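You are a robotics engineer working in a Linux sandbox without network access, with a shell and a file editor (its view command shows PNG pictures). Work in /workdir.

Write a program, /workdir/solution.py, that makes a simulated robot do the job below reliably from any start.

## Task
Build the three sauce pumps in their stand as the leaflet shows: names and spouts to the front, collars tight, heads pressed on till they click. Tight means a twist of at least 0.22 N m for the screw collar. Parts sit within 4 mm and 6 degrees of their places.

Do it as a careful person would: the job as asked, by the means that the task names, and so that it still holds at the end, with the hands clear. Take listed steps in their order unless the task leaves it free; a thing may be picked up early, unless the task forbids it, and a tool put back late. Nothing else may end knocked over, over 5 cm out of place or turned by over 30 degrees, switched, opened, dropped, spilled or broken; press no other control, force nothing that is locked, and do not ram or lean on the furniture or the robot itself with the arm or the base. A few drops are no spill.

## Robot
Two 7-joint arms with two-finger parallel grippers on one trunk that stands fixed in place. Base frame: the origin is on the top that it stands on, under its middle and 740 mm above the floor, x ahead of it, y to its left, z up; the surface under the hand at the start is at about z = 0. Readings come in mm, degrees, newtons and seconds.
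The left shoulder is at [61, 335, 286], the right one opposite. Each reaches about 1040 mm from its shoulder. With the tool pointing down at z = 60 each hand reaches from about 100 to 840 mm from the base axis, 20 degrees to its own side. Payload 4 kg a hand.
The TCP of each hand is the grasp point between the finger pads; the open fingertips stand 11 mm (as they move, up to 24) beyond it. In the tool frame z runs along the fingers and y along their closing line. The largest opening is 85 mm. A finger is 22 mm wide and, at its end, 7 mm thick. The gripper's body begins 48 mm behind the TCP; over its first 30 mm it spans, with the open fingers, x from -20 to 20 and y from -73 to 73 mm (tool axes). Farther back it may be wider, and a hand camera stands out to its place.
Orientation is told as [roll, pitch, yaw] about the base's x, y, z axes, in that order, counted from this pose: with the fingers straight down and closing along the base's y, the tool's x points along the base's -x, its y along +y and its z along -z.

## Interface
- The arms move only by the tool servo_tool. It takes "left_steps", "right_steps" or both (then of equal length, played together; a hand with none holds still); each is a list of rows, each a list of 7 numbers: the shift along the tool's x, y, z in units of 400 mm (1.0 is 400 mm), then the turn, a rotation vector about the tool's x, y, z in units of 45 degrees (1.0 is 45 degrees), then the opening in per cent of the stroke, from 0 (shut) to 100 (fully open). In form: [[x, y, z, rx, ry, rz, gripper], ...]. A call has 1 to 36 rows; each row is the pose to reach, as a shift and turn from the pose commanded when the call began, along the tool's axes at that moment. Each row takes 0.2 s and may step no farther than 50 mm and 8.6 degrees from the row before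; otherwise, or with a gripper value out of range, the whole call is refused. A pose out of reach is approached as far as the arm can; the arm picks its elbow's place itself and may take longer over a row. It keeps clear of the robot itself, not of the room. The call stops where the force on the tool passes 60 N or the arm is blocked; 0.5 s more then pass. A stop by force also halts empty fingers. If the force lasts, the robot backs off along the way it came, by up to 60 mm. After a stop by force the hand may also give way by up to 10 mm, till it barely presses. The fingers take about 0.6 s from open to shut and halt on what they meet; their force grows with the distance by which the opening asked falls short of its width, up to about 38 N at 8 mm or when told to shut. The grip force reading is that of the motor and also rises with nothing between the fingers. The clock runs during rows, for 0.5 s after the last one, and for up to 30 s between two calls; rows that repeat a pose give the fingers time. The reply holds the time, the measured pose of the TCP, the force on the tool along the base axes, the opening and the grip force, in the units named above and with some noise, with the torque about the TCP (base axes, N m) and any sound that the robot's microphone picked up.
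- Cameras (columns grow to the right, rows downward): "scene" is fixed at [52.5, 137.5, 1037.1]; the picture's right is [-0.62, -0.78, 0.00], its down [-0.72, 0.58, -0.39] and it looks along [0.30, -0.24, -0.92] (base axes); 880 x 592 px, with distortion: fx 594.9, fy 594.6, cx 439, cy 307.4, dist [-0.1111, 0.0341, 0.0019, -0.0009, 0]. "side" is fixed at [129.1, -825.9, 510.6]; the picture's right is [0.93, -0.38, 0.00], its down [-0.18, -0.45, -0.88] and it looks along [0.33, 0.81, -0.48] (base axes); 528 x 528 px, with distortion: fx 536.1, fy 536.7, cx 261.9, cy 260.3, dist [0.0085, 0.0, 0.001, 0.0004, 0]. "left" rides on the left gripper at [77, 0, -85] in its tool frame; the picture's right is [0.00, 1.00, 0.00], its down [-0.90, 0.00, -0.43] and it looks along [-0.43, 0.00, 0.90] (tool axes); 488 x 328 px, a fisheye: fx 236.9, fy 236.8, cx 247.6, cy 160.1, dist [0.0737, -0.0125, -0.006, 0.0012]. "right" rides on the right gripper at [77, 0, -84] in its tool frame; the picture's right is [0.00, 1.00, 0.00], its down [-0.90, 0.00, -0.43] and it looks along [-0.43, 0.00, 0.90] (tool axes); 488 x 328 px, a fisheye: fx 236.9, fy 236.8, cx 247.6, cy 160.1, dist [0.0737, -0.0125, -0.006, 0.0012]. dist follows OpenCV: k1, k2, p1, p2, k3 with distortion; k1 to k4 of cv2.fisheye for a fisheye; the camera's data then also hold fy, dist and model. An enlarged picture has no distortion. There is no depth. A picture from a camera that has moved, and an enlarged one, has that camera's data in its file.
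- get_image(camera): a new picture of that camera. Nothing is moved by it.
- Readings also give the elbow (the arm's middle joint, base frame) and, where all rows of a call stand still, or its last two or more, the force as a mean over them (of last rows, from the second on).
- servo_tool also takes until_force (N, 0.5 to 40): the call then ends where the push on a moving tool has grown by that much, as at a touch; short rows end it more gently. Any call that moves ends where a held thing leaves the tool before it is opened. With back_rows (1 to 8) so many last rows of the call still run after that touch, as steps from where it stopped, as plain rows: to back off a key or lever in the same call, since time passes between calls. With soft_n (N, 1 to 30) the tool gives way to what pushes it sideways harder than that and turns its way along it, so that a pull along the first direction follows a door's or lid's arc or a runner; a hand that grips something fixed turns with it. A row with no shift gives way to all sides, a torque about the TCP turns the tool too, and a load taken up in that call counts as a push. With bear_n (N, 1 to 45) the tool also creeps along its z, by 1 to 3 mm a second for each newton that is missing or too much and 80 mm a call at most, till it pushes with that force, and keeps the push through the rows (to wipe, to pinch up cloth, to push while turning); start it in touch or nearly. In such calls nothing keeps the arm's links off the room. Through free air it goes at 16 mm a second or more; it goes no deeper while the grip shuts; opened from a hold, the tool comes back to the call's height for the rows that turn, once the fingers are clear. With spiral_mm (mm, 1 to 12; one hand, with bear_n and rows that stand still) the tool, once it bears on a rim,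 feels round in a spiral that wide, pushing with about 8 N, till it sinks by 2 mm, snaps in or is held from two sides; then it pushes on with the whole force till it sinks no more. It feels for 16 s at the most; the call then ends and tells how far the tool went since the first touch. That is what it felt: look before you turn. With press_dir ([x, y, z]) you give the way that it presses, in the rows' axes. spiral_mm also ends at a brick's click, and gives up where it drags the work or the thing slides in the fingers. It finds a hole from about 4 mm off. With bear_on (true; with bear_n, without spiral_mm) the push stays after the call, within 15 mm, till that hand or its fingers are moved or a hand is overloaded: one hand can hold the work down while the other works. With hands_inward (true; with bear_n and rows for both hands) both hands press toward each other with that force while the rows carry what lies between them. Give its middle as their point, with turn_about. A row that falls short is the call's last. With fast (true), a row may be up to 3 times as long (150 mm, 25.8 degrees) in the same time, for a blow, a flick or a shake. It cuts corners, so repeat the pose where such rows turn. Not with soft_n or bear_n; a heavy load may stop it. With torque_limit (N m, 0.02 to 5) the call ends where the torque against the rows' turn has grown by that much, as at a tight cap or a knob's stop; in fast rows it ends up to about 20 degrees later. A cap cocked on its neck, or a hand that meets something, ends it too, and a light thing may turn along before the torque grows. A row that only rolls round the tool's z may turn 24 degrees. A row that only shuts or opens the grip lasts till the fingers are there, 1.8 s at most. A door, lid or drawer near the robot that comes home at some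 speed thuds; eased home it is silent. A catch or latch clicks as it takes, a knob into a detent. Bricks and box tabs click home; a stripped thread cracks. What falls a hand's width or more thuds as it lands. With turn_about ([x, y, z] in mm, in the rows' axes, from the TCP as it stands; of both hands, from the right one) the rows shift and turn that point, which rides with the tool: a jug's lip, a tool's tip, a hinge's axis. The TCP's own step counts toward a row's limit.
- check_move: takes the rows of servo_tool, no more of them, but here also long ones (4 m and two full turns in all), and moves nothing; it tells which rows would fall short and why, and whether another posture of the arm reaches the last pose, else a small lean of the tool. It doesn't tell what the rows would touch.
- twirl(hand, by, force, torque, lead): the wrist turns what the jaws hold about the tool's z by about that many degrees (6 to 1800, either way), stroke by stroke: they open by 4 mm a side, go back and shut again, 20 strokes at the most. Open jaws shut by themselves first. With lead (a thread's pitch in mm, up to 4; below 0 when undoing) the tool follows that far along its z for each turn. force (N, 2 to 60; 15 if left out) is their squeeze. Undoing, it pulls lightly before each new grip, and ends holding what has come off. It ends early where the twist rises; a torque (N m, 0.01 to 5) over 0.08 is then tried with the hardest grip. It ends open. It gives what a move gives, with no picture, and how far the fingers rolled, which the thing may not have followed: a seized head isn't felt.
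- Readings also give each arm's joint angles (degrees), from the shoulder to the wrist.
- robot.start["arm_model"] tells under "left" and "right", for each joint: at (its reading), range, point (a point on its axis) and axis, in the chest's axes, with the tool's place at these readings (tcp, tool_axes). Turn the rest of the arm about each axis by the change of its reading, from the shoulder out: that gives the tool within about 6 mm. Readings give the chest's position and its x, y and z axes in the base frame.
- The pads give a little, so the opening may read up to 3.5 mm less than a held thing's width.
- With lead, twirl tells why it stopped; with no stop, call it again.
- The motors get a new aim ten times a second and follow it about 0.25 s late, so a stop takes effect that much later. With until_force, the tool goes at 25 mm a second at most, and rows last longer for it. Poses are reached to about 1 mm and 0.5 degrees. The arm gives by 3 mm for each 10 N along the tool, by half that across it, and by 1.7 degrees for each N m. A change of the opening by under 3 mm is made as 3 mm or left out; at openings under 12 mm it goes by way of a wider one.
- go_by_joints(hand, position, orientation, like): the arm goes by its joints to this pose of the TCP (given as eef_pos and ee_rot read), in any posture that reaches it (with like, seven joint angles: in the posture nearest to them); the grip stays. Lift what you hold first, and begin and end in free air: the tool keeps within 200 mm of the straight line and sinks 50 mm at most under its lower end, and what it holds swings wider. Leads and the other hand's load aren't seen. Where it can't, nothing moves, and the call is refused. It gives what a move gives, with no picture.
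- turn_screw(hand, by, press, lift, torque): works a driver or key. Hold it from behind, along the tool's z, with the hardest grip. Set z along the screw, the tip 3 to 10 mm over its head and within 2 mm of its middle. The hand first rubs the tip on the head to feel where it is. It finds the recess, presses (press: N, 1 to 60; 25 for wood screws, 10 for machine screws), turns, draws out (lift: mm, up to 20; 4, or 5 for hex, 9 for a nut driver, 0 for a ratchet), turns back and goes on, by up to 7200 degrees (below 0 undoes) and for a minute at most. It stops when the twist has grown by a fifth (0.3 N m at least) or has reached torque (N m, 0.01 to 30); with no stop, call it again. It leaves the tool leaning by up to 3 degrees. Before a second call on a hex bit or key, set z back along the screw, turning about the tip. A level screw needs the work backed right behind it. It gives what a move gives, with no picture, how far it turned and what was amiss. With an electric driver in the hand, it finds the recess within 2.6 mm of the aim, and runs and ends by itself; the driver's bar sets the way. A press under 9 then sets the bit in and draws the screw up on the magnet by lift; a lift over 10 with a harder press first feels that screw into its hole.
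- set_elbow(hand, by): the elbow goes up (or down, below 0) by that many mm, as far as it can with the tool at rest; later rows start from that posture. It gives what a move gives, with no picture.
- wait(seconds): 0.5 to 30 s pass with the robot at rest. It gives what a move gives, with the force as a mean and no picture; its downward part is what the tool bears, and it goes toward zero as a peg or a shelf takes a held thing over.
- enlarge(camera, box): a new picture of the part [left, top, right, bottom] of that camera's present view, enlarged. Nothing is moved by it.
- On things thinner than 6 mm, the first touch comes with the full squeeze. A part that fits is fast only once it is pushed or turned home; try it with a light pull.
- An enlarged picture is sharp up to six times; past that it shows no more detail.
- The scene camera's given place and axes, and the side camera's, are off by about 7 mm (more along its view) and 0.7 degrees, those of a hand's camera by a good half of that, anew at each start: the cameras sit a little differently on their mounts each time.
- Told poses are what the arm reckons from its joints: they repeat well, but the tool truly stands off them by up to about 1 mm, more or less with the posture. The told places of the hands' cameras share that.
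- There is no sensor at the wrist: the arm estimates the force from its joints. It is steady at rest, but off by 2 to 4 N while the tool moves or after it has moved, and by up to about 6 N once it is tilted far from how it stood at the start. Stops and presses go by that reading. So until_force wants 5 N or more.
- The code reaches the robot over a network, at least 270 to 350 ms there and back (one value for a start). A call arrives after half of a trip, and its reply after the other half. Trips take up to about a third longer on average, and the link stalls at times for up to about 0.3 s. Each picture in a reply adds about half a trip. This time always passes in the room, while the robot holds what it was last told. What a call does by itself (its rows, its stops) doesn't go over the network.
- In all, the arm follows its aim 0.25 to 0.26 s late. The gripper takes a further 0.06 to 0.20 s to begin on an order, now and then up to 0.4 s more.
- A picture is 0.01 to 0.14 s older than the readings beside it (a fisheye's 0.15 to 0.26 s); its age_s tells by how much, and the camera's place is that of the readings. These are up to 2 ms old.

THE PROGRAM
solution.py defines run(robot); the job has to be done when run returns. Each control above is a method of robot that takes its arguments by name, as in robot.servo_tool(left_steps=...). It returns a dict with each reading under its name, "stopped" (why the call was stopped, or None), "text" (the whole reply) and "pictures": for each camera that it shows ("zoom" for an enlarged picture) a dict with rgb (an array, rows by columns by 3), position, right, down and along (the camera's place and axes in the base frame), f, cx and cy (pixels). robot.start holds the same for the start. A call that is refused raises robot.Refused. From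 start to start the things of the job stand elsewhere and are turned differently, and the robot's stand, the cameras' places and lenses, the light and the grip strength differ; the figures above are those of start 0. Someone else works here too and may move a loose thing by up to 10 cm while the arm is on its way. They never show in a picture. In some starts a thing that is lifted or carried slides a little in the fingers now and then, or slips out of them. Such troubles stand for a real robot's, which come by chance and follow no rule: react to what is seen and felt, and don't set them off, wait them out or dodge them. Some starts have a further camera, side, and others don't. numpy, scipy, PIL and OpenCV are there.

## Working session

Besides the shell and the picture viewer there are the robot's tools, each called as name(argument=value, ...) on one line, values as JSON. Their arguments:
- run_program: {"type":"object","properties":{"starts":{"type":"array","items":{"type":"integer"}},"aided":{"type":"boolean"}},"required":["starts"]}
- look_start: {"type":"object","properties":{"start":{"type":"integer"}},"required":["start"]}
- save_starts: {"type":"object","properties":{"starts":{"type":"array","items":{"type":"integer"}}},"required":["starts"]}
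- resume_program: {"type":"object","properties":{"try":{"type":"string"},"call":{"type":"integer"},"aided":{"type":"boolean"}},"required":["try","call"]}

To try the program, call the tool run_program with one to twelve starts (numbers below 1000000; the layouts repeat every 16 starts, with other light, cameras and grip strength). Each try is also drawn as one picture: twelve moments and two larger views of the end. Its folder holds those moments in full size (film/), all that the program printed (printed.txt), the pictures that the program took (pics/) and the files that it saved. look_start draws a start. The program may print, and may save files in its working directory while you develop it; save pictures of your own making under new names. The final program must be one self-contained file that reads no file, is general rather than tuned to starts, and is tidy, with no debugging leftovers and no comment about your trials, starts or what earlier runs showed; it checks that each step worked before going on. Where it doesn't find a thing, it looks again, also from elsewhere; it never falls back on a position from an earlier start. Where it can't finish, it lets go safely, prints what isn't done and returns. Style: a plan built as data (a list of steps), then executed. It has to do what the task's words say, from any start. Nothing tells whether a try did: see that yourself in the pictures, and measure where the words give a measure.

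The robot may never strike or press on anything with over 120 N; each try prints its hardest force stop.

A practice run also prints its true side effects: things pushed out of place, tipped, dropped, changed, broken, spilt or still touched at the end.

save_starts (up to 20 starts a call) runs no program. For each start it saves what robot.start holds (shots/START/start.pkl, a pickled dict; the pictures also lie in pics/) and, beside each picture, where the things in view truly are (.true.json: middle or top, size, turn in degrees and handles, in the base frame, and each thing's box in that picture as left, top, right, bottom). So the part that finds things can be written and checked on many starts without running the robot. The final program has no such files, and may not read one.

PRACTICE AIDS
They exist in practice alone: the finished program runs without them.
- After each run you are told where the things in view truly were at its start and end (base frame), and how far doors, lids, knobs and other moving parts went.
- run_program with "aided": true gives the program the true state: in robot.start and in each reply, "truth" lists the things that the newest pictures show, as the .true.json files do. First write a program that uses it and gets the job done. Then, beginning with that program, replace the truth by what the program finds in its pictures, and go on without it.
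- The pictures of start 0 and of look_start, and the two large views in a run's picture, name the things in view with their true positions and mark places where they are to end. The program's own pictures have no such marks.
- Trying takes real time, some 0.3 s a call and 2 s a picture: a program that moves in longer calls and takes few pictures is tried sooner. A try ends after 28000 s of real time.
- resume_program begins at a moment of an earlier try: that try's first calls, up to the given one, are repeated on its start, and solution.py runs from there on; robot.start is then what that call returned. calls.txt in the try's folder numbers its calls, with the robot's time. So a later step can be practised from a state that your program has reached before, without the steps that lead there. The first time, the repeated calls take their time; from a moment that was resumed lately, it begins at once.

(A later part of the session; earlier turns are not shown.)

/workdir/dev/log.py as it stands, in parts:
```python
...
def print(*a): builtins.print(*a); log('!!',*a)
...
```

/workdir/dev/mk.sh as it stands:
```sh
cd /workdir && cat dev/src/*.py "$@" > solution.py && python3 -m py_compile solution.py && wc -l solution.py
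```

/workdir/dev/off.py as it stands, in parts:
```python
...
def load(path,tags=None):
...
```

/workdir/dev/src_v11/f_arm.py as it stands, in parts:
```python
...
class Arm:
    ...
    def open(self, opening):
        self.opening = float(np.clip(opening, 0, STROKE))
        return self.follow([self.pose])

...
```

run_program(starts=[140,141,142,143,144,145,152,146])

```text
start 140: the program ran to its end; ended at 1367 s after 656 calls; force stops 0; side effects: none; picture: runs/038_start140/film.png
truly, at the start (base frame, mm): pump stand middle [404.0, -123.0, 13.0], turned -91.0 degrees; steak crock middle [471.0, 214.0, 39.0], turned -117.0 degrees; pump barrel middle [204.0, -170.0, 45.0], turned -77.0 degrees; pump plunger middle [385.0, -391.0, 30.0], turned -84.0 degrees; chili crock middle [178.0, -36.0, 39.0], turned -11.0 degrees; pump barrel middle [543.0, -511.0, 45.0], turned -72.0 degrees; pump plunger middle [451.0, -384.0, 30.0], turned -84.0 degrees; mustard crock middle [590.0, 202.0, 39.0], turned 23.0 degrees; pump barrel middle [214.0, -427.0, 45.0], turned -156.0 degrees; pump plunger middle [517.0, -377.0, 30.0], turned -84.0 degrees; drip pan middle [288.0, -106.0, 9.0], turned -92.0 degrees; screw collar middle [413.0, 102.0, 9.0], turned 113.0 degrees; pump head middle [236.0, -285.0, 11.0], turned -114.0 degrees; screw collar middle [236.0, 80.0, 9.0], turned -93.0 degrees; pump head middle [380.0, -294.0, 11.0], turned -92.0 degrees; screw collar middle [320.0, 127.0, 9.0], turned 56.0 degrees
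truly, at the end (base frame, mm): pump stand middle [404.0, -123.0, 13.0], turned -91.0 degrees; steak crock middle [432.0, -36.0, 47.0], turned -90.0 degrees; pump barrel middle [431.0, -36.0, 63.0], turned -108.0 degrees; pump plunger middle [432.0, -123.0, 113.0], turned 28.0 degrees; chili crock middle [431.0, -123.0, 47.0], turned -90.0 degrees; pump barrel middle [429.0, -212.0, 63.0], turned -164.0 degrees; pump plunger middle [431.0, -36.0, 113.0], turned 44.0 degrees; mustard crock middle [429.0, -211.0, 47.0], turned -90.0 degrees; pump barrel middle [431.0, -123.0, 63.0], turned -162.0 degrees; pump plunger middle [428.0, -211.0, 113.0], turned 14.0 degrees; drip pan middle [365.0, -123.0, 15.0], turned -91.0 degrees; screw collar middle [432.0, -36.0, 84.0], turned 55.0 degrees; pump head middle [404.0, -211.0, 141.0], turned -90.0 degrees; screw collar middle [431.0, -123.0, 84.0], turned -148.0 degrees; pump head middle [407.0, -36.0, 141.0], turned -91.0 degrees; screw collar middle [429.0, -211.0, 84.0], turned -15.0 degrees
steak crock: it is not where it was
mustard collar: it stops 19 mm over its seat
All three pumps are built.

start 141: the program ran to its end; ended at 1309 s after 596 calls; force stops 0; side effects: none; picture: runs/038_start141/film.png
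truly, at the start (base frame, mm): pump stand middle [432.0, -212.0, 13.0], turned -92.0 degrees; steak crock middle [227.0, 171.0, 39.0], turned -98.0 degrees; pump barrel middle [241.0, -504.0, 45.0], turned 144.0 degrees; pump plunger middle [353.0, -456.0, 30.0], turned -102.0 degrees; chili crock middle [180.0, 45.0, 39.0], turned -127.0 degrees; pump barrel middle [555.0, -499.0, 45.0], turned -99.0 degrees; pump plunger middle [418.0, -469.0, 30.0], turned -102.0 degrees; mustard crock middle [550.0, 92.0, 39.0], turned 6.0 degrees; pump barrel middle [640.0, -525.0, 45.0], turned -12.0 degrees; pump plunger middle [482.0, -483.0, 30.0], turned -102.0 degrees; drip pan middle [187.0, -185.0, 9.0], turned -67.0 degrees; screw collar middle [447.0, 1.0, 9.0], turned -66.0 degrees; pump head middle [226.0, -352.0, 11.0], turned -101.0 degrees; screw collar middle [351.0, -15.0, 9.0], turned 164.0 degrees; pump head middle [403.0, -396.0, 11.0], turned -105.0 degrees; screw collar middle [403.0, 116.0, 9.0], turned -125.0 degrees
truly, at the end (base frame, mm): pump stand middle [432.0, -212.0, 13.0], turned -92.0 degrees; steak crock middle [460.0, -125.0, 47.0], turned -92.0 degrees; pump barrel middle [457.0, -212.0, 63.0], turned 128.0 degrees; pump plunger middle [462.0, -126.0, 113.0], turned -32.0 degrees; chili crock middle [458.0, -212.0, 47.0], turned -92.0 degrees; pump barrel middle [461.0, -126.0, 63.0], turned -133.0 degrees; pump plunger middle [457.0, -212.0, 113.0], turned 12.0 degrees; mustard crock middle [454.0, -301.0, 47.0], turned -91.0 degrees; pump barrel middle [454.0, -301.0, 63.0], turned 120.0 degrees; pump plunger middle [455.0, -301.0, 113.0], turned 178.0 degrees; drip pan middle [391.0, -211.0, 15.0], turned 88.0 degrees; screw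 collar middle [458.0, -212.0, 84.0], turned 101.0 degrees; pump head middle [431.0, -300.0, 141.0], turned -93.0 degrees; screw collar middle [460.0, -125.0, 84.0], turned 2.0 degrees; pump head middle [438.0, -125.0, 141.0], turned -93.0 degrees; screw collar middle [454.0, -301.0, 84.0], turned 118.0 degrees
All three pumps are built.

start 142: the program ran to its end; ended at 1475 s after 665 calls; force stops 0; side effects: none; picture: runs/038_start142/film.png
truly, at the start (base frame, mm): pump stand middle [394.0, -519.0, 13.0], turned -94.0 degrees; steak crock middle [604.0, -147.0, 39.0], turned 10.0 degrees; pump barrel middle [237.0, -868.0, 45.0], turned -32.0 degrees; pump plunger middle [385.0, -776.0, 30.0], turned -87.0 degrees; chili crock middle [234.0, -172.0, 39.0], turned -105.0 degrees; pump barrel middle [302.0, -817.0, 45.0], turned 92.0 degrees; pump plunger middle [451.0, -773.0, 30.0], turned -87.0 degrees; mustard crock middle [473.0, -263.0, 39.0], turned -56.0 degrees; pump barrel middle [213.0, -733.0, 45.0], turned 129.0 degrees; pump plunger middle [517.0, -769.0, 30.0], turned -87.0 degrees; drip pan middle [190.0, -526.0, 9.0], turned -119.0 degrees; screw collar middle [387.0, -225.0, 9.0], turned -94.0 degrees; pump head middle [307.0, -706.0, 11.0], turned -103.0 degrees; screw collar middle [297.0, -320.0, 9.0], turned -63.0 degrees; pump head middle [409.0, -695.0, 11.0], turned -88.0 degrees; screw collar middle [222.0, -309.0, 9.0], turned -104.0 degrees
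truly, at the end (base frame, mm): pump stand middle [394.0, -519.0, 13.0], turned -94.0 degrees; steak crock middle [425.0, -433.0, 47.0], turned -93.0 degrees; pump barrel middle [413.0, -609.0, 63.0], turned -112.0 degrees; pump plunger middle [425.0, -433.0, 113.0], turned -19.0 degrees; chili crock middle [420.0, -521.0, 47.0], turned -93.0 degrees; pump barrel middle [420.0, -522.0, 63.0], turned 90.0 degrees; pump plunger middle [420.0, -522.0, 113.0], turned -34.0 degrees; mustard crock middle [414.0, -609.0, 47.0], turned -93.0 degrees; pump barrel middle [425.0, -433.0, 63.0], turned 112.0 degrees; pump plunger middle [413.0, -609.0, 113.0], turned -169.0 degrees; drip pan middle [354.0, -516.0, 15.0], turned -94.0 degrees; screw collar middle [414.0, -609.0, 84.0], turned 102.0 degrees; pump head middle [396.0, -520.0, 141.0], turned -94.0 degrees; screw collar middle [425.0, -433.0, 84.0], turned 89.0 degrees; pump head middle [402.0, -432.0, 141.0], turned -94.0 degrees; screw collar middle [420.0, -521.0, 84.0], turned 153.0 degrees
All three pumps are built.

start 143: the program ran to its end; ended at 1398 s after 657 calls; force stops 0; side effects: none; picture: runs/038_start143/film.png
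truly, at the start (base frame, mm): pump stand middle [435.0, 35.0, 13.0], turned -97.0 degrees; steak crock middle [507.0, 300.0, 39.0], turned 38.0 degrees; pump barrel middle [284.0, -265.0, 45.0], turned -28.0 degrees; pump plunger middle [375.0, -266.0, 30.0], turned -98.0 degrees; chili crock middle [218.0, 97.0, 39.0], turned 72.0 degrees; pump barrel middle [595.0, -302.0, 45.0], turned -130.0 degrees; pump plunger middle [440.0, -275.0, 30.0], turned -98.0 degrees; mustard crock middle [206.0, 317.0, 39.0], turned -151.0 degrees; pump barrel middle [438.0, -404.0, 45.0], turned 160.0 degrees; pump plunger middle [506.0, -284.0, 30.0], turned -98.0 degrees; drip pan middle [202.0, -90.0, 9.0], turned -174.0 degrees; screw collar middle [410.0, 231.0, 9.0], turned -66.0 degrees; pump head middle [228.0, -157.0, 11.0], turned -87.0 degrees; screw collar middle [246.0, 193.0, 9.0], turned -75.0 degrees; pump head middle [388.0, -198.0, 11.0], turned -109.0 degrees; screw collar middle [331.0, 273.0, 9.0], turned -57.0 degrees
truly, at the end (base frame, mm): pump stand middle [435.0, 35.0, 13.0], turned -97.0 degrees; steak crock middle [473.0, 119.0, 47.0], turned -97.0 degrees; pump barrel middle [472.0, 118.0, 63.0], turned -66.0 degrees; pump plunger middle [473.0, 118.0, 113.0], turned -7.0 degrees; chili crock middle [461.0, 32.0, 47.0], turned -96.0 degrees; pump barrel middle [461.0, 32.0, 63.0], turned 148.0 degrees; pump plunger middle [461.0, 32.0, 113.0], turned 37.0 degrees; mustard crock middle [451.0, -55.0, 47.0], turned -96.0 degrees; pump barrel middle [451.0, -55.0, 63.0], turned 110.0 degrees; pump plunger middle [451.0, -54.0, 113.0], turned 39.0 degrees; drip pan middle [396.0, 40.0, 15.0], turned 83.0 degrees; screw collar middle [473.0,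 119.0, 84.0], turned -145.0 degrees; pump head middle [427.0, -51.0, 141.0], turned -97.0 degrees; screw collar middle [461.0, 32.0, 84.0], turned 149.0 degrees; pump head middle [449.0, 121.0, 141.0], turned -97.0 degrees; screw collar middle [451.0, -55.0, 84.0], turned -29.0 degrees
mustard crock: its name can't be made out where it stood
All three pumps are built.

start 144: the program ran to its end; ended at 1494 s after 650 calls; force stops 0; side effects: none; picture: runs/038_start144/film.png
truly, at the start (base frame, mm): pump stand middle [452.0, -25.0, 13.0], turned -90.0 degrees; steak crock middle [512.0, 288.0, 39.0], turned 87.0 degrees; pump barrel middle [637.0, -300.0, 45.0], turned 135.0 degrees; pump plunger middle [263.0, -255.0, 30.0], turned -103.0 degrees; chili crock middle [494.0, 170.0, 39.0], turned 82.0 degrees; pump barrel middle [214.0, -397.0, 45.0], turned -54.0 degrees; pump plunger middle [327.0, -271.0, 30.0], turned -103.0 degrees; mustard crock middle [424.0, 379.0, 39.0], turned -153.0 degrees; pump barrel middle [554.0, -322.0, 45.0], turned -178.0 degrees; pump plunger middle [391.0, -286.0, 30.0], turned -103.0 degrees; drip pan middle [180.0, -39.0, 9.0], turned -121.0 degrees; screw collar middle [394.0, 187.0, 9.0], turned 70.0 degrees; pump head middle [325.0, -140.0, 11.0], turned -86.0 degrees; screw collar middle [255.0, 160.0, 9.0], turned -68.0 degrees; pump head middle [401.0, -202.0, 11.0], turned -88.0 degrees; screw collar middle [308.0, 319.0, 9.0], turned -147.0 degrees
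truly, at the end (base frame, mm): pump stand middle [452.0, -25.0, 13.0], turned -90.0 degrees; steak crock middle [478.0, 63.0, 47.0], turned -90.0 degrees; pump barrel middle [477.0, -25.0, 63.0], turned 46.0 degrees; pump plunger middle [477.0, -114.0, 113.0], turned 180.0 degrees; chili crock middle [478.0, -25.0, 47.0], turned -90.0 degrees; pump barrel middle [478.0, -114.0, 63.0], turned -54.0 degrees; pump plunger middle [477.0, -25.0, 113.0], turned -46.0 degrees; mustard crock middle [478.0, -114.0, 47.0], turned -90.0 degrees; pump barrel middle [478.0, 63.0, 63.0], turned 117.0 degrees; pump plunger middle [478.0, 63.0, 113.0], turned -151.0 degrees; drip pan middle [412.0, -26.0, 15.0], turned -90.0 degrees; screw collar middle [478.0, 63.0, 84.0], turned 18.0 degrees; pump head middle [454.0, 64.0, 141.0], turned -91.0 degrees; screw collar middle [478.0, -25.0, 84.0], turned 146.0 degrees; pump head middle [453.0, -25.0, 141.0], turned -90.0 degrees; screw collar middle [478.0, -114.0, 84.0], turned 96.0 degrees
steak head: the fingers did not close on it
steak head: it is not where it was
All three pumps are built.

start 145: the program ran to its end; ended at 2097 s after 937 calls; force stops 0; side effects: none; picture: runs/038_start145/film.png
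truly, at the start (base frame, mm): pump stand middle [414.0, -355.0, 13.0], turned 90.0 degrees; steak crock middle [472.0, -163.0, 39.0], turned -30.0 degrees; pump barrel middle [201.0, -782.0, 45.0], turned 117.0 degrees; pump plunger middle [359.0, -695.0, 30.0], turned -90.0 degrees; chili crock middle [615.0, -105.0, 39.0], turned -2.0 degrees; pump barrel middle [560.0, -684.0, 45.0], turned -79.0 degrees; pump plunger middle [425.0, -695.0, 30.0], turned -90.0 degrees; mustard crock middle [480.0, -37.0, 39.0], turned 7.0 degrees; pump barrel middle [244.0, -626.0, 45.0], turned -131.0 degrees; pump plunger middle [491.0, -694.0, 30.0], turned -90.0 degrees; drip pan middle [145.0, -463.0, 9.0], turned -155.0 degrees; screw collar middle [384.0, -125.0, 9.0], turned -73.0 degrees; pump head middle [320.0, -555.0, 11.0], turned 164.0 degrees; screw collar middle [304.0, -247.0, 9.0], turned 88.0 degrees; pump head middle [399.0, -574.0, 11.0], turned -108.0 degrees; screw collar middle [228.0, -148.0, 9.0], turned -53.0 degrees
truly, at the end (base frame, mm): pump stand middle [414.0, -355.0, 13.0], turned 90.0 degrees; steak crock middle [388.0, -443.0, 47.0], turned 91.0 degrees; pump barrel middle [389.0, -267.0, 63.0], turned 72.0 degrees; pump plunger middle [388.0, -355.0, 113.0], turned 0.0 degrees; chili crock middle [388.0, -355.0, 47.0], turned 90.0 degrees; pump barrel middle [388.0, -355.0, 63.0], turned -168.0 degrees; pump plunger middle [388.0, -442.0, 113.0], turned -14.0 degrees; mustard crock middle [389.0, -266.0, 47.0], turned 90.0 degrees; pump barrel middle [388.0, -442.0, 63.0], turned -85.0 degrees; pump plunger middle [388.0, -268.0, 113.0], turned -166.0 degrees; drip pan middle [173.0, -374.0, 9.0], turned -155.0 degrees; screw collar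 middle [388.0, -355.0, 84.0], turned -106.0 degrees; pump head middle [412.0, -355.0, 141.0], turned 90.0 degrees; screw collar middle [388.0, -443.0, 84.0], turned -117.0 degrees; pump head middle [412.0, -442.0, 141.0], turned 91.0 degrees; screw collar middle [389.0, -266.0, 84.0], turned 83.0 degrees
drip pan: the fingers did not close on it
drip pan: it is not where it was
drip pan: it is nowhere to be seen
drip pan: it is nowhere to be seen
drip pan: it is nowhere to be seen
drip pan: it is nowhere to be seen
drip pan: it is nowhere to be seen
drip pan: it is nowhere to be seen
Not done: drip pan

start 152: the program ran to its end; ended at 1300 s after 615 calls; force stops 0; side effects: none; picture: runs/038_start152/film.png
truly, at the start (base frame, mm): pump stand middle [415.0, -524.0, 13.0], turned -90.0 degrees; steak crock middle [542.0, -153.0, 39.0], turned 96.0 degrees; pump barrel middle [266.0, -864.0, 45.0], turned 65.0 degrees; pump plunger middle [396.0, -793.0, 30.0], turned -89.0 degrees; chili crock middle [157.0, -394.0, 39.0], turned -80.0 degrees; pump barrel middle [209.0, -708.0, 45.0], turned 63.0 degrees; pump plunger middle [462.0, -792.0, 30.0], turned -89.0 degrees; mustard crock middle [469.0, -321.0, 39.0], turned -53.0 degrees; pump barrel middle [330.0, -905.0, 45.0], turned 14.0 degrees; pump plunger middle [528.0, -791.0, 30.0], turned -89.0 degrees; drip pan middle [208.0, -546.0, 9.0], turned -134.0 degrees; screw collar middle [338.0, -292.0, 9.0], turned -180.0 degrees; pump head middle [324.0, -758.0, 11.0], turned -1.0 degrees; screw collar middle [304.0, -369.0, 9.0], turned 86.0 degrees; pump head middle [407.0, -712.0, 11.0], turned 62.0 degrees; screw collar middle [337.0, -189.0, 9.0], turned 63.0 degrees
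truly, at the end (base frame, mm): pump stand middle [415.0, -524.0, 13.0], turned -90.0 degrees; steak crock middle [441.0, -437.0, 47.0], turned -89.0 degrees; pump barrel middle [442.0, -526.0, 63.0], turned -13.0 degrees; pump plunger middle [442.0, -436.0, 113.0], turned -15.0 degrees; chili crock middle [441.0, -525.0, 47.0], turned -90.0 degrees; pump barrel middle [442.0, -436.0, 63.0], turned 48.0 degrees; pump plunger middle [441.0, -526.0, 113.0], turned -31.0 degrees; mustard crock middle [441.0, -613.0, 47.0], turned -90.0 degrees; pump barrel middle [442.0, -614.0, 63.0], turned 163.0 degrees; pump plunger middle [441.0, -613.0, 113.0], turned 163.0 degrees; drip pan middle [376.0, -525.0, 15.0], turned 90.0 degrees; screw collar middle [441.0, -525.0, 84.0], turned -56.0 degrees; pump head middle [417.0, -613.0, 141.0], turned -91.0 degrees; screw collar middle [441.0, -437.0, 84.0], turned -73.0 degrees; pump head middle [418.0, -436.0, 141.0], turned -90.0 degrees; screw collar middle [441.0, -613.0, 84.0], turned -97.0 degrees
chili crock: its name can't be made out where it stood
All three pumps are built.

start 146: the program ran to its end; ended at 1644 s after 717 calls; force stops 0; side effects: none; picture: runs/038_start146/film.png
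truly, at the start (base frame, mm): pump stand middle [454.0, -32.0, 13.0], turned -88.0 degrees; steak crock middle [382.0, 345.0, 39.0], turned 70.0 degrees; pump barrel middle [229.0, -153.0, 45.0], turned 167.0 degrees; pump plunger middle [367.0, -275.0, 30.0], turned -83.0 degrees; chili crock middle [313.0, 79.0, 39.0], turned -63.0 degrees; pump barrel middle [607.0, -299.0, 45.0], turned 168.0 degrees; pump plunger middle [433.0, -267.0, 30.0], turned -83.0 degrees; mustard crock middle [427.0, 177.0, 39.0], turned 149.0 degrees; pump barrel middle [604.0, -370.0, 45.0], turned -39.0 degrees; pump plunger middle [498.0, -258.0, 30.0], turned -83.0 degrees; drip pan middle [151.0, 41.0, 9.0], turned 94.0 degrees; screw collar middle [461.0, 267.0, 9.0], turned 96.0 degrees; pump head middle [311.0, -136.0, 11.0], turned -106.0 degrees; screw collar middle [323.0, 209.0, 9.0], turned 33.0 degrees; pump head middle [388.0, -203.0, 11.0], turned -97.0 degrees; screw collar middle [240.0, 249.0, 9.0], turned -84.0 degrees
truly, at the end (base frame, mm): pump stand middle [454.0, -32.0, 13.0], turned -88.0 degrees; steak crock middle [477.0, 58.0, 47.0], turned -88.0 degrees; pump barrel middle [477.0, 57.0, 63.0], turned 107.0 degrees; pump plunger middle [482.0, -117.0, 113.0], turned 32.0 degrees; chili crock middle [480.0, -31.0, 47.0], turned -87.0 degrees; pump barrel middle [481.0, -31.0, 63.0], turned 75.0 degrees; pump plunger middle [481.0, -31.0, 113.0], turned 32.0 degrees; mustard crock middle [482.0, -118.0, 47.0], turned -88.0 degrees; pump barrel middle [482.0, -117.0, 63.0], turned -128.0 degrees; pump plunger middle [478.0, 57.0, 113.0], turned -15.0 degrees; drip pan middle [414.0, -32.0, 15.0], turned -88.0 degrees; screw collar middle [480.0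, -31.0, 84.0], turned 14.0 degrees; pump head middle [454.0, 57.0, 141.0], turned -89.0 degrees; screw collar middle [477.0, 58.0, 84.0], turned -85.0 degrees; pump head middle [457.0, -31.0, 141.0], turned -88.0 degrees; screw collar middle [482.0, -118.0, 84.0], turned 162.0 degrees
steak collar: the fingers did not close on it
steak collar: it is not where it was
All three pumps are built.
```

View /workdir/runs/038_start145/film.png

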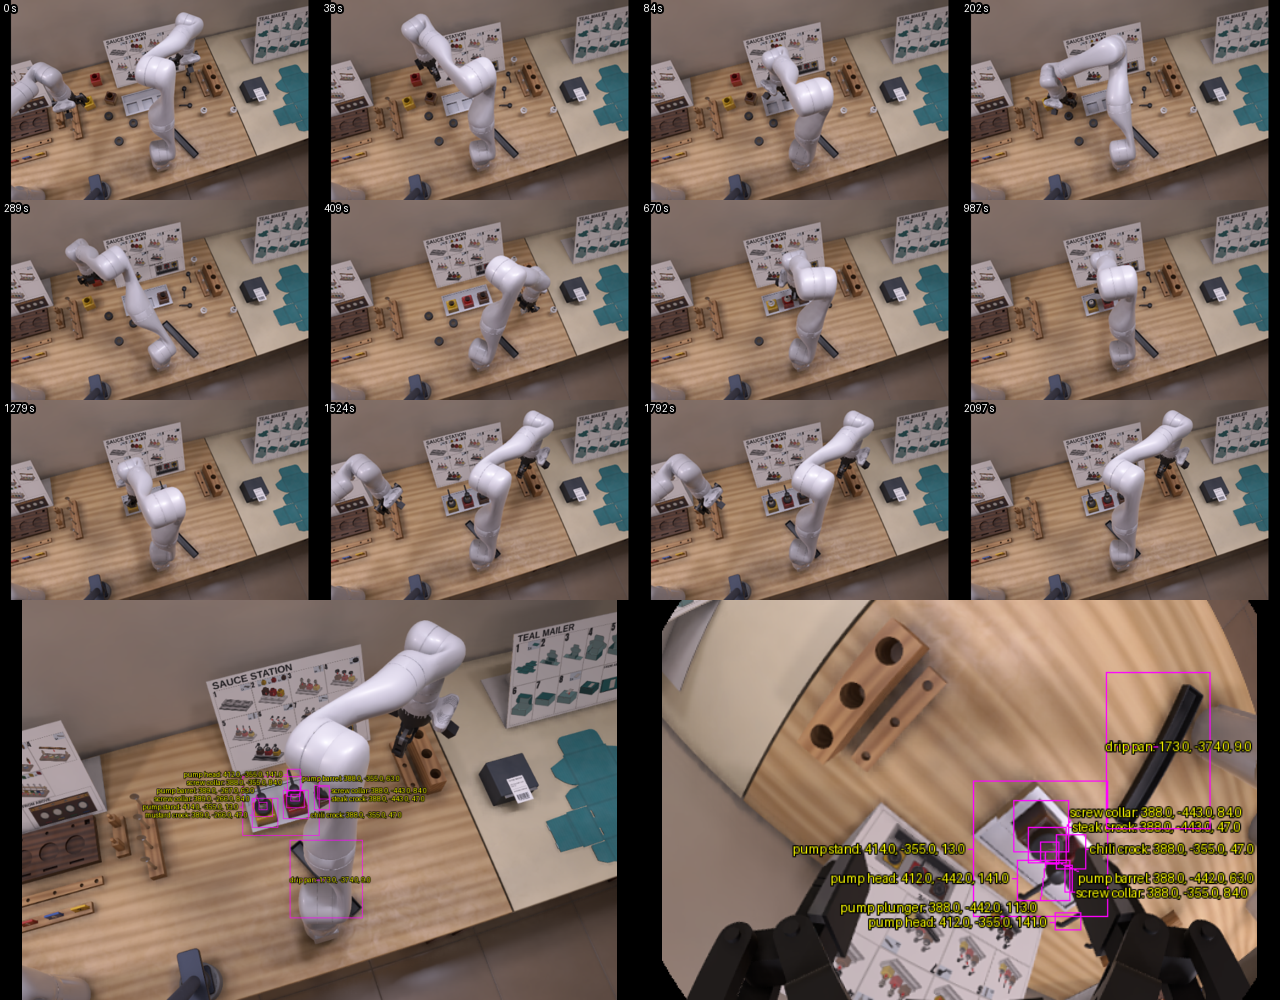

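```bash
cd /workdir/runs/038_start145; ls; ls pics | wc -l; ls pics | tail -60 | tr '\n' ' '; sed -n '1,5p' calls.txt; wc -l calls.txt; cat /workdir/dev/off.py; cat /workdir/dev/res.py
```

```text
calls.txt
film
film.png
pics
printed.txt
solution.py
678
940_zoom.json 940_zoom.png 942_zoom.json 942_zoom.png 943_zoom.json 943_zoom.png 945_zoom.json 945_zoom.png 946_zoom.json 946_zoom.png 949_zoom.json 949_zoom.png 951_zoom.json 951_zoom.png 952_zoom.json 952_zoom.png 955_zoom.json 955_zoom.png 956_zoom.json 956_zoom.png 959_zoom.json 959_zoom.png 960_zoom.json 960_zoom.png 964_zoom.json 964_zoom.png 965_zoom.json 965_zoom.png 967_zoom.json 967_zoom.png 968_zoom.json 968_zoom.png 970_zoom.json 970_zoom.png 971_zoom.json 971_zoom.png 975_zoom.json 975_zoom.png 976_zoom.json 976_zoom.png 978_zoom.json 978_zoom.png 979_zoom.json 979_zoom.png 981_zoom.json 981_zoom.png 982_zoom.json 982_zoom.png 984_zoom.json 984_zoom.png 985_zoom.json 985_zoom.png 987_zoom.json 987_zoom.png 988_zoom.json 988_zoom.png 991_zoom.json 991_zoom.png 992_zoom.json 992_zoom.png 1 1.3 s servo_tool
2 2.8 s servo_tool
3 5.3 s servo_tool
4 7.6 s servo_tool
5 8.0 s enlarge
937 calls.txt
import sys,pickle,time,glob,os
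sys.path.insert(0,'/workdir/dev')
from mont import mont
for _f in sorted(glob.glob('/workdir/dev/src/*.py')):
    exec(compile(open(_f).read(),_f,'exec'))
np.set_printoptions(precision=2,suppress=True,linewidth=170)
def draw(view,parts,others=(),up=2,match=None):
    im=cv2.resize(view.rgb[:,:,::-1],None,fx=up,fy=up,interpolation=cv2.INTER_CUBIC)
    m=cv2.resize(view.clear(),None,fx=up,fy=up,interpolation=cv2.INTER_NEAREST)
    im[cv2.Canny(m*255,50,100)>0]=(255,0,0)
    for p in parts:
        pts,px,n,g=view.edges(p,[*parts,*others],step_for(p))
        for u in px: cv2.circle(im,tuple(np.int32(((u+0.5)*up-0.5)*16)),12,(0,255,0),-1,cv2.LINE_AA,4)
    return im
KN={'pump stand':'stand','pump barrel':'barrel','pump plunger':'plunger','screw collar':'collar','pump head':'head','drip pan':'pan'}
def from_truth(t):
    k=KN.get(t['name'],'crock' if 'crock' in t['name'] else None)
    if k is None: return None
    T=frame(t['centre'][0],t['centre'][1],t['foot_top_z'][0],t['yaw']-90)
    if k=='head': T=T@frame(-24)
    p=Part(k,T); p.name=t['name']; p.tilt=t['tilt']; return p
def truth_parts(tr): return [p for p in map(from_truth,tr) if p]
def load(path,tags=None):
    d=pickle.load(open(path,'rb'))
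    mounts={'left':np.eye(4),'right':np.eye(4)}
    vs=[]
    for v in d['views']:
        if v['side'] not in mounts or 'dist' in v['pic'] and v['pic']['dist'] is not None: continue
        if tags and v['tag'] not in tags: continue
        w=View(v['pic'],mounts[v['side']],v['tool'],v['width']); w.rgb=v['pic']['rgb']; w.side=v['side']; w.tag=v['tag']; w.truth=v.get('truth'); vs.append(w)
    return vs,mounts,truth_parts(d['truth'])
def pp(p): return '%s xyz %s yaw %.1f lean %.1f score %.2f'%(p.kind,p.pose[:3,3],yaw_of(p.pose),lean_of(p.pose),p.score)
def pinhole(p,f=200,size=(900,640)):
    K=np.array([[p['f'],0,p['cx']],[0,p['fy'],p['cy']],[0,0,1]]); K2=np.array([[f,0,size[0]/2],[0,f,size[1]/2],[0,0,1.]])
    if p['model']=='fisheye': m=cv2.fisheye.initUndistortRectifyMap(K,np.array(p['dist']),np.eye(3),K2,size,cv2.CV_32FC1)
    else: m=cv2.initUndistortRectifyMap(K,np.array(p['dist']),np.eye(3),K2,size,cv2.CV_32FC1)
    q={k:v for k,v in p.items() if k not in('dist','model')}
    q.update(rgb=cv2.remap(p['rgb'],m[0],m[1],cv2.INTER_CUBIC),f=f,cx=size[0]/2,cy=size[1]/2); return q
def load2(run):
    d=pickle.load(open(glob.glob(f'/workdir/runs/{run}/data.pkl')[0],'rb'))
    return d['views']
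def mk(v):
    p=dict(v['pic']); p['rgb']=cv2.imdecode(p['rgb'],1)
    w=View(p,v['mount'].copy(),v['tool'],v['width']); w.rgb=p['rgb']; w.truth=v['truth']; w.tag=v['tag']; w.n=v['n']
    w.kit=[Part(k,T.copy(),0.5,n) for k,n,T in v['kit']]; return w
def raw(w,size=380):
    im=cv2.resize(w.rgb[:,:,::-1],(size,size),interpolation=cv2.INTER_AREA if w.rgb.shape[0]>size else cv2.INTER_CUBIC)
    cv2.putText(im,'%d %s'%(w.n,w.tag.split('/')[-1]),(3,14),0,0.45,(0,255,255),1); return im
"""python dev/res.py RUN STEP [experiment.py]: builds solution.py so that it carries on from that step of that run."""
import sys,re,pickle,base64,subprocess
sys.path.insert(0,'dev')
from off import *
run,title=sys.argv[1:3]
L=open(f'runs/{run}/log.txt').read()
i=L.index('==== STEP '+title)
calls=re.findall(r'^   #(\d+) ([lr]) ',L[:i],re.M); n=int(calls[-1][0])
vs=load2(run); v=[v for v in vs if v['n']>n+1][0]
first=[v for v in vs if not v['tag'].startswith('survey')][0]
mounts={s:[u for u in vs if u['side']==s][-1]['mount'] for s in ('left','right')}
for s in mounts: mounts[s]=twist(eval(re.search(r'mount %s (.*)'%s,L)[1]))
state=dict(kit=v['kit'],first=first['kit'],mounts=mounts,title=title)
open('dev/state.py','w').write('STATE=%r\n'%base64.b64encode(pickle.dumps(state))+'''
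import base64
def resumed(robot):
    st=pickle.loads(base64.b64decode(STATE))
    robot.start['pictures']={s:robot.get_image(camera=s)['pictures'][s] for s in ('left','right')}
    job=Job(robot); JOB[0]=job
    job.kit=[Part(k,T,0.5,n) for k,n,T in st['kit']]
    job.worktop=np.vstack([Part(k,T).cloud(100) for k,n,T in st['first']])
    for a in job.arms: a.mount[:]=st['mounts'][a.side]; a.opening=min(a.width,STROKE)
    k=[str(s) for s in PLAN].index(st['title'])
    for s in PLAN[:k]:
        seat=job.stand.pose@frame(*s.place)
        job.parts[s]=min((p for p in job.kit if p.name==s.name),key=lambda p:norm((p.pose-seat)[:3,3])); job.fast.add(s); job.named.add(job.parts[s])
    return job,PLAN[k:]
def _run(robot):
    job,todo=resumed(robot)
    job.survey=job.make_room=lambda:None
    globals()['Job']=lambda robot:job; globals()['PLAN']=todo
    _first(robot)
''')
subprocess.run('cat dev/log.py dev/state.py %s > dev/app.py; sh dev/mk.sh dev/app.py'%' '.join(sys.argv[3:]),shell=True)
print('resume',run,'call',n)
```

```bash
cd /workdir/runs/038_start145; sed -n '590,700p' calls.txt | tr '\n' ';' | cut -c1-3000; echo; ls pics | grep png | sort -n | awk -F_ '$1>600 && $1<730{printf "%s ",$1}'; cat pics/700_zoom.json 2>/dev/null | head -c 900; cat /workdir/dev/mont.py
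```

```text
590 1276.5 s servo_tool;591 1276.9 s enlarge;592 1278.9 s servo_tool;593 1279.3 s enlarge;594 1292.9 s servo_tool;595 1293.3 s enlarge;596 1295.0 s servo_tool;597 1295.4 s enlarge;598 1298.2 s servo_tool;599 1299.3 s servo_tool;600 1301.8 s servo_tool;601 1303.3 s servo_tool;602 1304.8 s servo_tool;603 1306.1 s servo_tool;604 1317.4 s servo_tool;605 1317.9 s enlarge;606 1323.6 s servo_tool;607 1326.7 s servo_tool;608 1327.8 s set_elbow;609 1328.2 s enlarge;610 1328.8 s enlarge;611 1332.1 s servo_tool;612 1333.3 s set_elbow;613 1333.7 s enlarge;614 1334.2 s enlarge;615 1339.2 s servo_tool;616 1339.6 s enlarge;617 1340.1 s enlarge;618 1371.4 s servo_tool;619 1372.7 s servo_tool;620 1373.0 s enlarge;621 1373.6 s enlarge;622 1377.3 s servo_tool;623 1377.7 s enlarge;624 1378.3 s enlarge;625 1383.2 s servo_tool;626 1383.6 s enlarge;627 1384.1 s enlarge;628 1392.9 s servo_tool;629 1395.8 s servo_tool;630 1401.4 s servo_tool;631 1401.8 s enlarge;632 1402.4 s enlarge;633 1405.7 s servo_tool;634 1406.1 s enlarge;635 1406.7 s enlarge;636 1409.2 s servo_tool;637 1409.6 s enlarge;638 1410.2 s enlarge;639 1413.1 s servo_tool;640 1415.3 s servo_tool;641 1416.9 s set_elbow;642 1417.3 s enlarge;643 1417.9 s enlarge;644 1420.5 s servo_tool;645 1420.8 s enlarge;646 1421.4 s enlarge;647 1424.1 s servo_tool;648 1424.5 s enlarge;649 1425.1 s enlarge;650 1428.4 s servo_tool;651 1428.8 s enlarge;652 1429.4 s enlarge;653 1431.8 s servo_tool;654 1432.2 s enlarge;655 1432.7 s enlarge;656 1435.8 s servo_tool;657 1436.2 s enlarge;658 1436.8 s enlarge;659 1446.0 s servo_tool;660 1447.2 s servo_tool;661 1448.4 s set_elbow;662 1448.8 s enlarge;663 1449.3 s enlarge;664 1452.8 s servo_tool;665 1453.2 s enlarge;666 1453.7 s enlarge;667 1458.6 s servo_tool;668 1459.0 s enlarge;669 1459.6 s enlarge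;670 1494.2 s servo_tool;671 1495.7 s servo_tool;672 1496.1 s enlarge;673 1496.6 s enlarge;674 1499.9 s servo_tool;675 1500.2 s enlarge;676 1500.8 s enlarge;677 1505.8 s servo_tool;678 1506.1 s enlarge;679 1506.7 s enlarge;680 1515.3 s servo_tool;681 1518.3 s servo_tool;682 1523.8 s servo_tool;683 1524.2 s enlarge;684 1524.8 s enlarge;685 1527.2 s servo_tool;686 1527.6 s enlarge;687 1528.1 s enlarge;688 1531.2 s servo_tool;689 1533.0 s servo_tool;690 1533.4 s enlarge;691 1534.0 s enlarge;692 1536.8 s servo_tool;693 1539.9 s servo_tool;694 1541.7 s set_elbow;695 1542.1 s enlarge;696 1542.6 s enlarge;697 1545.8 s servo_tool;698 1546.2 s enlarge;699 1546.8 s enlarge;700 1549.2 s servo_tool;

601 603 614 617 639 642 644 646 654 658 659 662 663 665 666 670 671 673 674 676 677 681 682 684 685 687 688 692 693 695 696 698 699 701 702 704 705 707 708 713 714 716 717 719 720 723 724 726 727 729 import sys, cv2, numpy as np
def mont(files,out,cols=2,w=None):
    ims=[cv2.imread(f) if isinstance(f,str) else f for f in files]
    if w: ims=[cv2.resize(i,(w,int(i.shape[0]*w/i.shape[1])),interpolation=cv2.INTER_AREA if w<i.shape[1] else cv2.INTER_CUBIC) for i in ims]
    H=max(i.shape[0] for i in ims); W=max(i.shape[1] for i in ims)
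    rows=(len(ims)+cols-1)//cols
    M=np.zeros((rows*H,cols*W,3),np.uint8)
    for k,i in enumerate(ims): M[k//cols*H:k//cols*H+i.shape[0],k%cols*W:k%cols*W+i.shape[1]]=i
    cv2.imwrite(out,M)
if __name__=='__main__':
    mont(sys.argv[4:],sys.argv[1],int(sys.argv[2]),int(sys.argv[3]) or None)
```

```bash
cd /workdir/runs/038_start145; python ../../dev/mont.py /workdir/dev/o.png 4 330 $(for n in 601 603 614 617 639 642 644 646 654 658 659 662 663 665 666 670; do printf "pics/%s_zoom.png " $n; done); cat pics/639_zoom.json; for n in 601 603 614 617 639 642 644 646 654 658 659 662 663 665 666 670; do python -c "
import json;d=json.load(open('pics/${n}_zoom.json'));print($n,[round(x) for x in d['position']],round(d['f']))"; done
```

```text
{"position": [455.5, -227.8, 276.2], "right": [0.4999, -0.8661, 0.0014], "down": [-0.7809, -0.4501, 0.4332], "along": [-0.3744, -0.2176, -0.9013], "f": 807.5, "cx": 157.2, "cy": 308.8, "age_s": 0.243}601 [494, -644, 230] 918
603 [439, -671, 158] 855
614 [404, -260, 273] 1269
617 [456, -228, 274] 635
639 [456, -228, 276] 808
642 [403, -259, 295] 769
644 [285, -417, 134] 448
646 [303, -408, 104] 381
654 [284, -418, 133] 449
658 [145, -573, 315] 321
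659 [145, -573, 315] 331
662 [197, -657, 315] 321
663 [197, -657, 315] 331
665 [286, -541, 315] 321
666 [286, -541, 315] 331
670 [361, -411, 315] 321
```

View /workdir/dev/o.png

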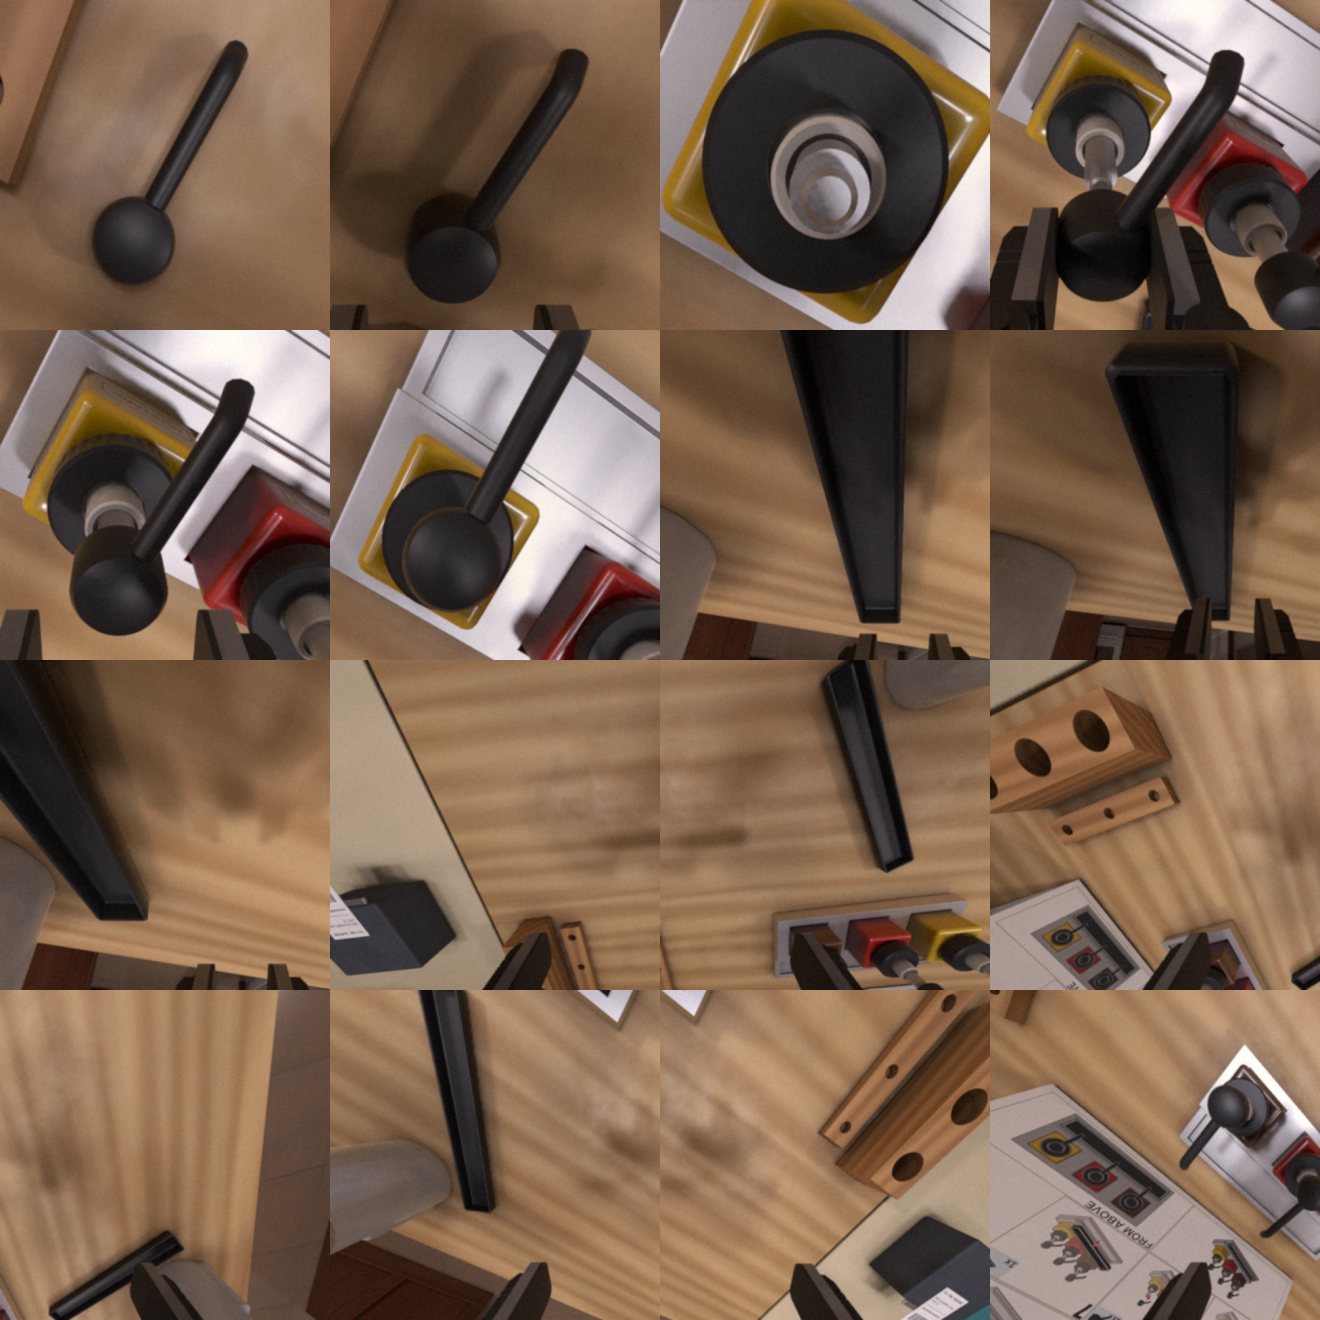

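```bash
cd /workdir/dev; ls ../runs/*/data.pkl | wc -l; python - <<'EOF'
import glob,re,os
L={}
for f in sorted(glob.glob('/workdir/runs/*/data.pkl')):
    r=f.split('/')[-2]; n=int(r.split('start')[1]); L.setdefault(n%16,[]).append(r)
for k in sorted(L): print(k,L[k][-4:])
EOF
grep -l "free_places\|handy_way\|Bench\|Job" t*.py | tr '\n' ' '; ls *.pkl; ls /workdir/shots | wc -l
```

```text
78
0 ['017_start64', '020_start64', '021_start64', '025_start112']
1 ['021_start65', '025_start113', '033_start113', '037_start113']
2 ['010_start2', '013_start2', '020_start82', '025_start114']
3 ['012_start19', '015_start67', '017_start67', '025_start115']
4 ['012_start20', '015_start68', '017_start68', '022_start100']
5 ['021_start85', '022_start101', '023_start101', '024_start101']
6 ['012_start22', '020_start86', '022_start102']
7 ['012_start23', '013_start7', '017_start7', '022_start103']
8 ['014_start72', '017_start72', '022_start104', '037_start104']
9 ['022_start105', '026_start73', '027_start73', '028_start73']
10 ['017_start74', '022_start106', '033_start122', '037_start122']
11 ['020_start91', '021_start91', '022_start107']
12 ['012_start28', '020_start92', '025_start108']
13 ['020_start93', '025_start109', '030_start109']
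14 ['015_start78', '017_start78', '025_start110', '033_start110']
15 ['025_start111', '032_start127', '033_start127', '037_start111']
t17.py t19.py t38.py t40.py t41.py t42.py t56.py t59.py t60.py t61.py t63.py t66.py t67.py t71.py cases.pkl
hem.pkl
true4.pkl
36
```

```bash
cd /workdir/dev; for f in t59.py t61.py t66.py t71.py; do echo "--- $f"; head -c 2200 $f; done
```

```text
--- t59.py
from off import *
import json
CAM=np.eye(4); CAM[:3]=np.array([[0,1,0],[-0.9035,0,-0.4286],[-0.4286,0,0.9035],[77,0,-84.5]]).T
mount=np.eye(4)
def V(n,width):
    p=json.load(open(f'../runs/029_start117/pics/{n}_zoom.json')); p['rgb']=cv2.imread(f'../runs/029_start117/pics/{n}_zoom.png')[:,:,::-1].copy()
    T=np.eye(4); T[:3]=np.array([p[k] for k in ("right","down","along","position")]).T
    v=View(p,mount,T@inv(CAM),width); v.rgb=p['rgb']; return v
S=frame(448,25,0,-177); stand=Part('stand',S); kit=[stand]
for y in (-88,0,88):
    for k in ('crock','collar','head'): kit.append(Part(k,S@frame(POCKET_X,y,HOLDS[k].seat)))
pan=Part('pan',frame(411,22,6,-177))
vs=[V(627,12),V(629,12),V(634,21),V(636,21),V(649,21),V(651,21),V(653,21),V(655,21),V(665,21),V(667,21)]
fit(kit,vs,[pan],(8,6,4,3,2,1.5,1,1),mount=mount); print('mount',motion_of(mount),[round(p.score,2) for p in kit]); print(pp(stand))
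kit.append(pan)
for name,views in (('check',vs[:2]),('pick1',vs[2:4]),('all4',vs[:4])):
    print(name,[(z,round(float(best_fit(pan,views,kit,near(frame(z=z)@pan.pose,2)).score),2)) for z in (-4,-2,0,2,4,6,8)])
    for z in (0,4,-4): print('   upright from',z,pp(best_fit(pan,views,kit,[raised(pan.pose,z)],freedom=UPRIGHT)))
    b=Bench.__new__(Bench); b.kit=kit; T=pan.pose; pan.pose=S@frame(RECESS_X,0,6); b.refit(pan,views); print('   refit',pp(pan)); pan.pose=T
mont([draw(v,[pan],kit,1) for v in vs[:2]],'o.png',2,640)
--- t61.py
from t60 import *
kit.append(Part('head',stand.pose@frame(POCKET_X,-88,130),name='head'))
for y in (-88,0,88):
    for k in ('barrel','plunger'): kit.append(Part(k,stand.pose@frame(POCKET_X,y,HOLDS[k].seat)))
lf=find_leaflet(stand,ov); kit.insert(1,lf); print(pp(lf))
room=Room(kit,np.empty((0,3)))
head=Part('head',frame(380,0,150),name='head'); head.tone=np.array([-0.5,-0.25,0.3])
if __name__=='__main__':
  sw=Sweep(ov,head.pose[:2,3],170,1.5)
  L=find('head',sw,kit,RESTS['head']); print('lying',[pp(p) for p in L])
  f=find_fallen(head,ov,kit,room)
  for p in f: print('fallen',pp(p), p.pose[:3,:3].round(2).tolist())
  b=Bench.__new__(Bench); b.kit=kit+[head]
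  im=[]
  for c in (L+f)[:3]:
    head.pose=c.pose
    im+=[draw(v,[head],kit,1) for v in ins]
    print(b.refit(head,ins,5),pp(head))
    q=best_fit(head,ins,kit,near(c.pose,3),freedom=FREE,reaches=(9,7,5,4,2.5,1.5,1,1)); print('  free',pp(q))
    im+=[draw(v,[q],kit,1) for v in ins]
  mont(im,'o.png',4,380)
--- t66.py
from off import *
from scipy.optimize import minimize
import collections
def scene(kind,S):
    stand=Part('stand',S,0.5,'stand'); kit=[stand,Part('leaflet',frame(S[0,3]+110,S[1,3]-20,0,180),0.5,'leaflet')]
    for k,_ in LAYERS:
        if k==kind: break
        kit+=[Part(k,S@frame(POCKET_X,y,HOLDS[k].seat),0.5,k) for y in (-88,0,88)]
    return kit
class FA:
    def __init__(s,side): s.side=side; s.pose=around(side,PARKING[side],420,320); s.load=None
def job_for(kind,S):
    j=Job.__new__(Job); j.arms=[FA('left'),FA('right')]; j.kit=scene(kind,S); j.tried=[]; j.parts={}
    j.worktop=np.array([[190,S[1,3]-350,0],[190,S[1,3]+300,0],[540,S[1,3]-350,0],[540,S[1,3]+300,0.]]); return j
STANDS=[frame(436,35,0,173),frame(448,25,0,-177),frame(450,-180,0,186),frame(440,-430,0,178)]
def rest(kind,room,S,rng):
    c=cloud_of(SHAPES[kind],2); com=cloud_of(SHAPES[kind],2).mean(0)
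    spot=moved(S,np.array([rng.uniform(-100,100),rng.uniform(-170,170),0]))
    R=Rotation.random(random_state=rng).as_matrix()
    def pose(v):
        T=np.eye(4); T[:3,:3]=Rotation.from_rotvec(v[2:]/25).as_matrix()@R; T[:3,3]=spot+[v[0],v[1],0]-T[:3,:3]@com
        return raised(T,-room.fall(moved(T,c)))
    f=lambda v:moved(pose(v),com)[2]+0.004*(v[0]**2+v[1]**2)
    v=np.zeros(5); e=f(v)
    for sg in np.geomspace(6,0.3,700):
        w=v+rng.normal(0,sg,5); g=f(w)
        if g<e: v,e=w,g
    return pose(v)
if __name__=='__main__':
    rng=np.random.default_rng(1); cases=[]
    for kind in ('head','plunger','collar','barrel'):
        n=0
        while n<30:
            si=n%4; j=job_for(kind,STANDS[si]); room=j.room()
            for _ in range(50):
                T=rest(kind,room,STANDS[si],rng); p=Part(kind,T); c=p.cloud(3)
                if (room.heights[0][room.cells(c)]>0).mean()>0.1 and c.mean(0)[2]<45 and room.depth[room.cells(c)].max()<5: break
            cases.append((kind,si,T)); n+=1
    cases.insert(0,('head',0,np.array([[0.83,-0.14,0.54,347.54],[-0.48,-0.66,0.57,34.44],[0.28,-0.74,-0.62,22],[0,0,0,1]])))
    cases[0][2][:3,:3]=Rotation.from_matrix(cases[0][2][:3,:3]).as_matrix()
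    pickle.dump(cases,open('cases.pkl','wb'))
--- t71.py
from t66 import *
for si,xy in ((0,(261,-73)),(3,(300,-150)),(2,(330,100))):
  for yaw in (0,90,180,270):
    S=STANDS[si]; j=job_for('head',S); part=Part('head',frame(*xy,yaw=yaw)@RESTS['head'][3],0.5,'head'); j.kit.append(part); t=time.time()
    goals_of=lambda p:alike('head',S@frame(POCKET_X,0,130))
    places=j.free_places(part,RESTS['head']+TIPPED['head'])
    ways=j.ways(part,places,*(h for k,h in MAKESHIFTS if k=='head')); t1=time.time()-t
    distinct={id(w.goal):w for w in reversed(ways)}.values()
    ways=sorted(distinct,key=lambda w:w.cost+j.outlook(part,w.goal,goals_of)); w=j.passable(part,ways)
    print(si,yaw,'cost %.0f width %.1f goal lean %.0f pick lean %.0f put lean %.0f'%(w.cost,w.width,lean_of(w.goal),180-lean_of(part.pose@w.grasp),180-lean_of(w.goal@w.grasp)),'%.0f+%.0fs'%(t1,time.time()-t-t1),flush=True)
```

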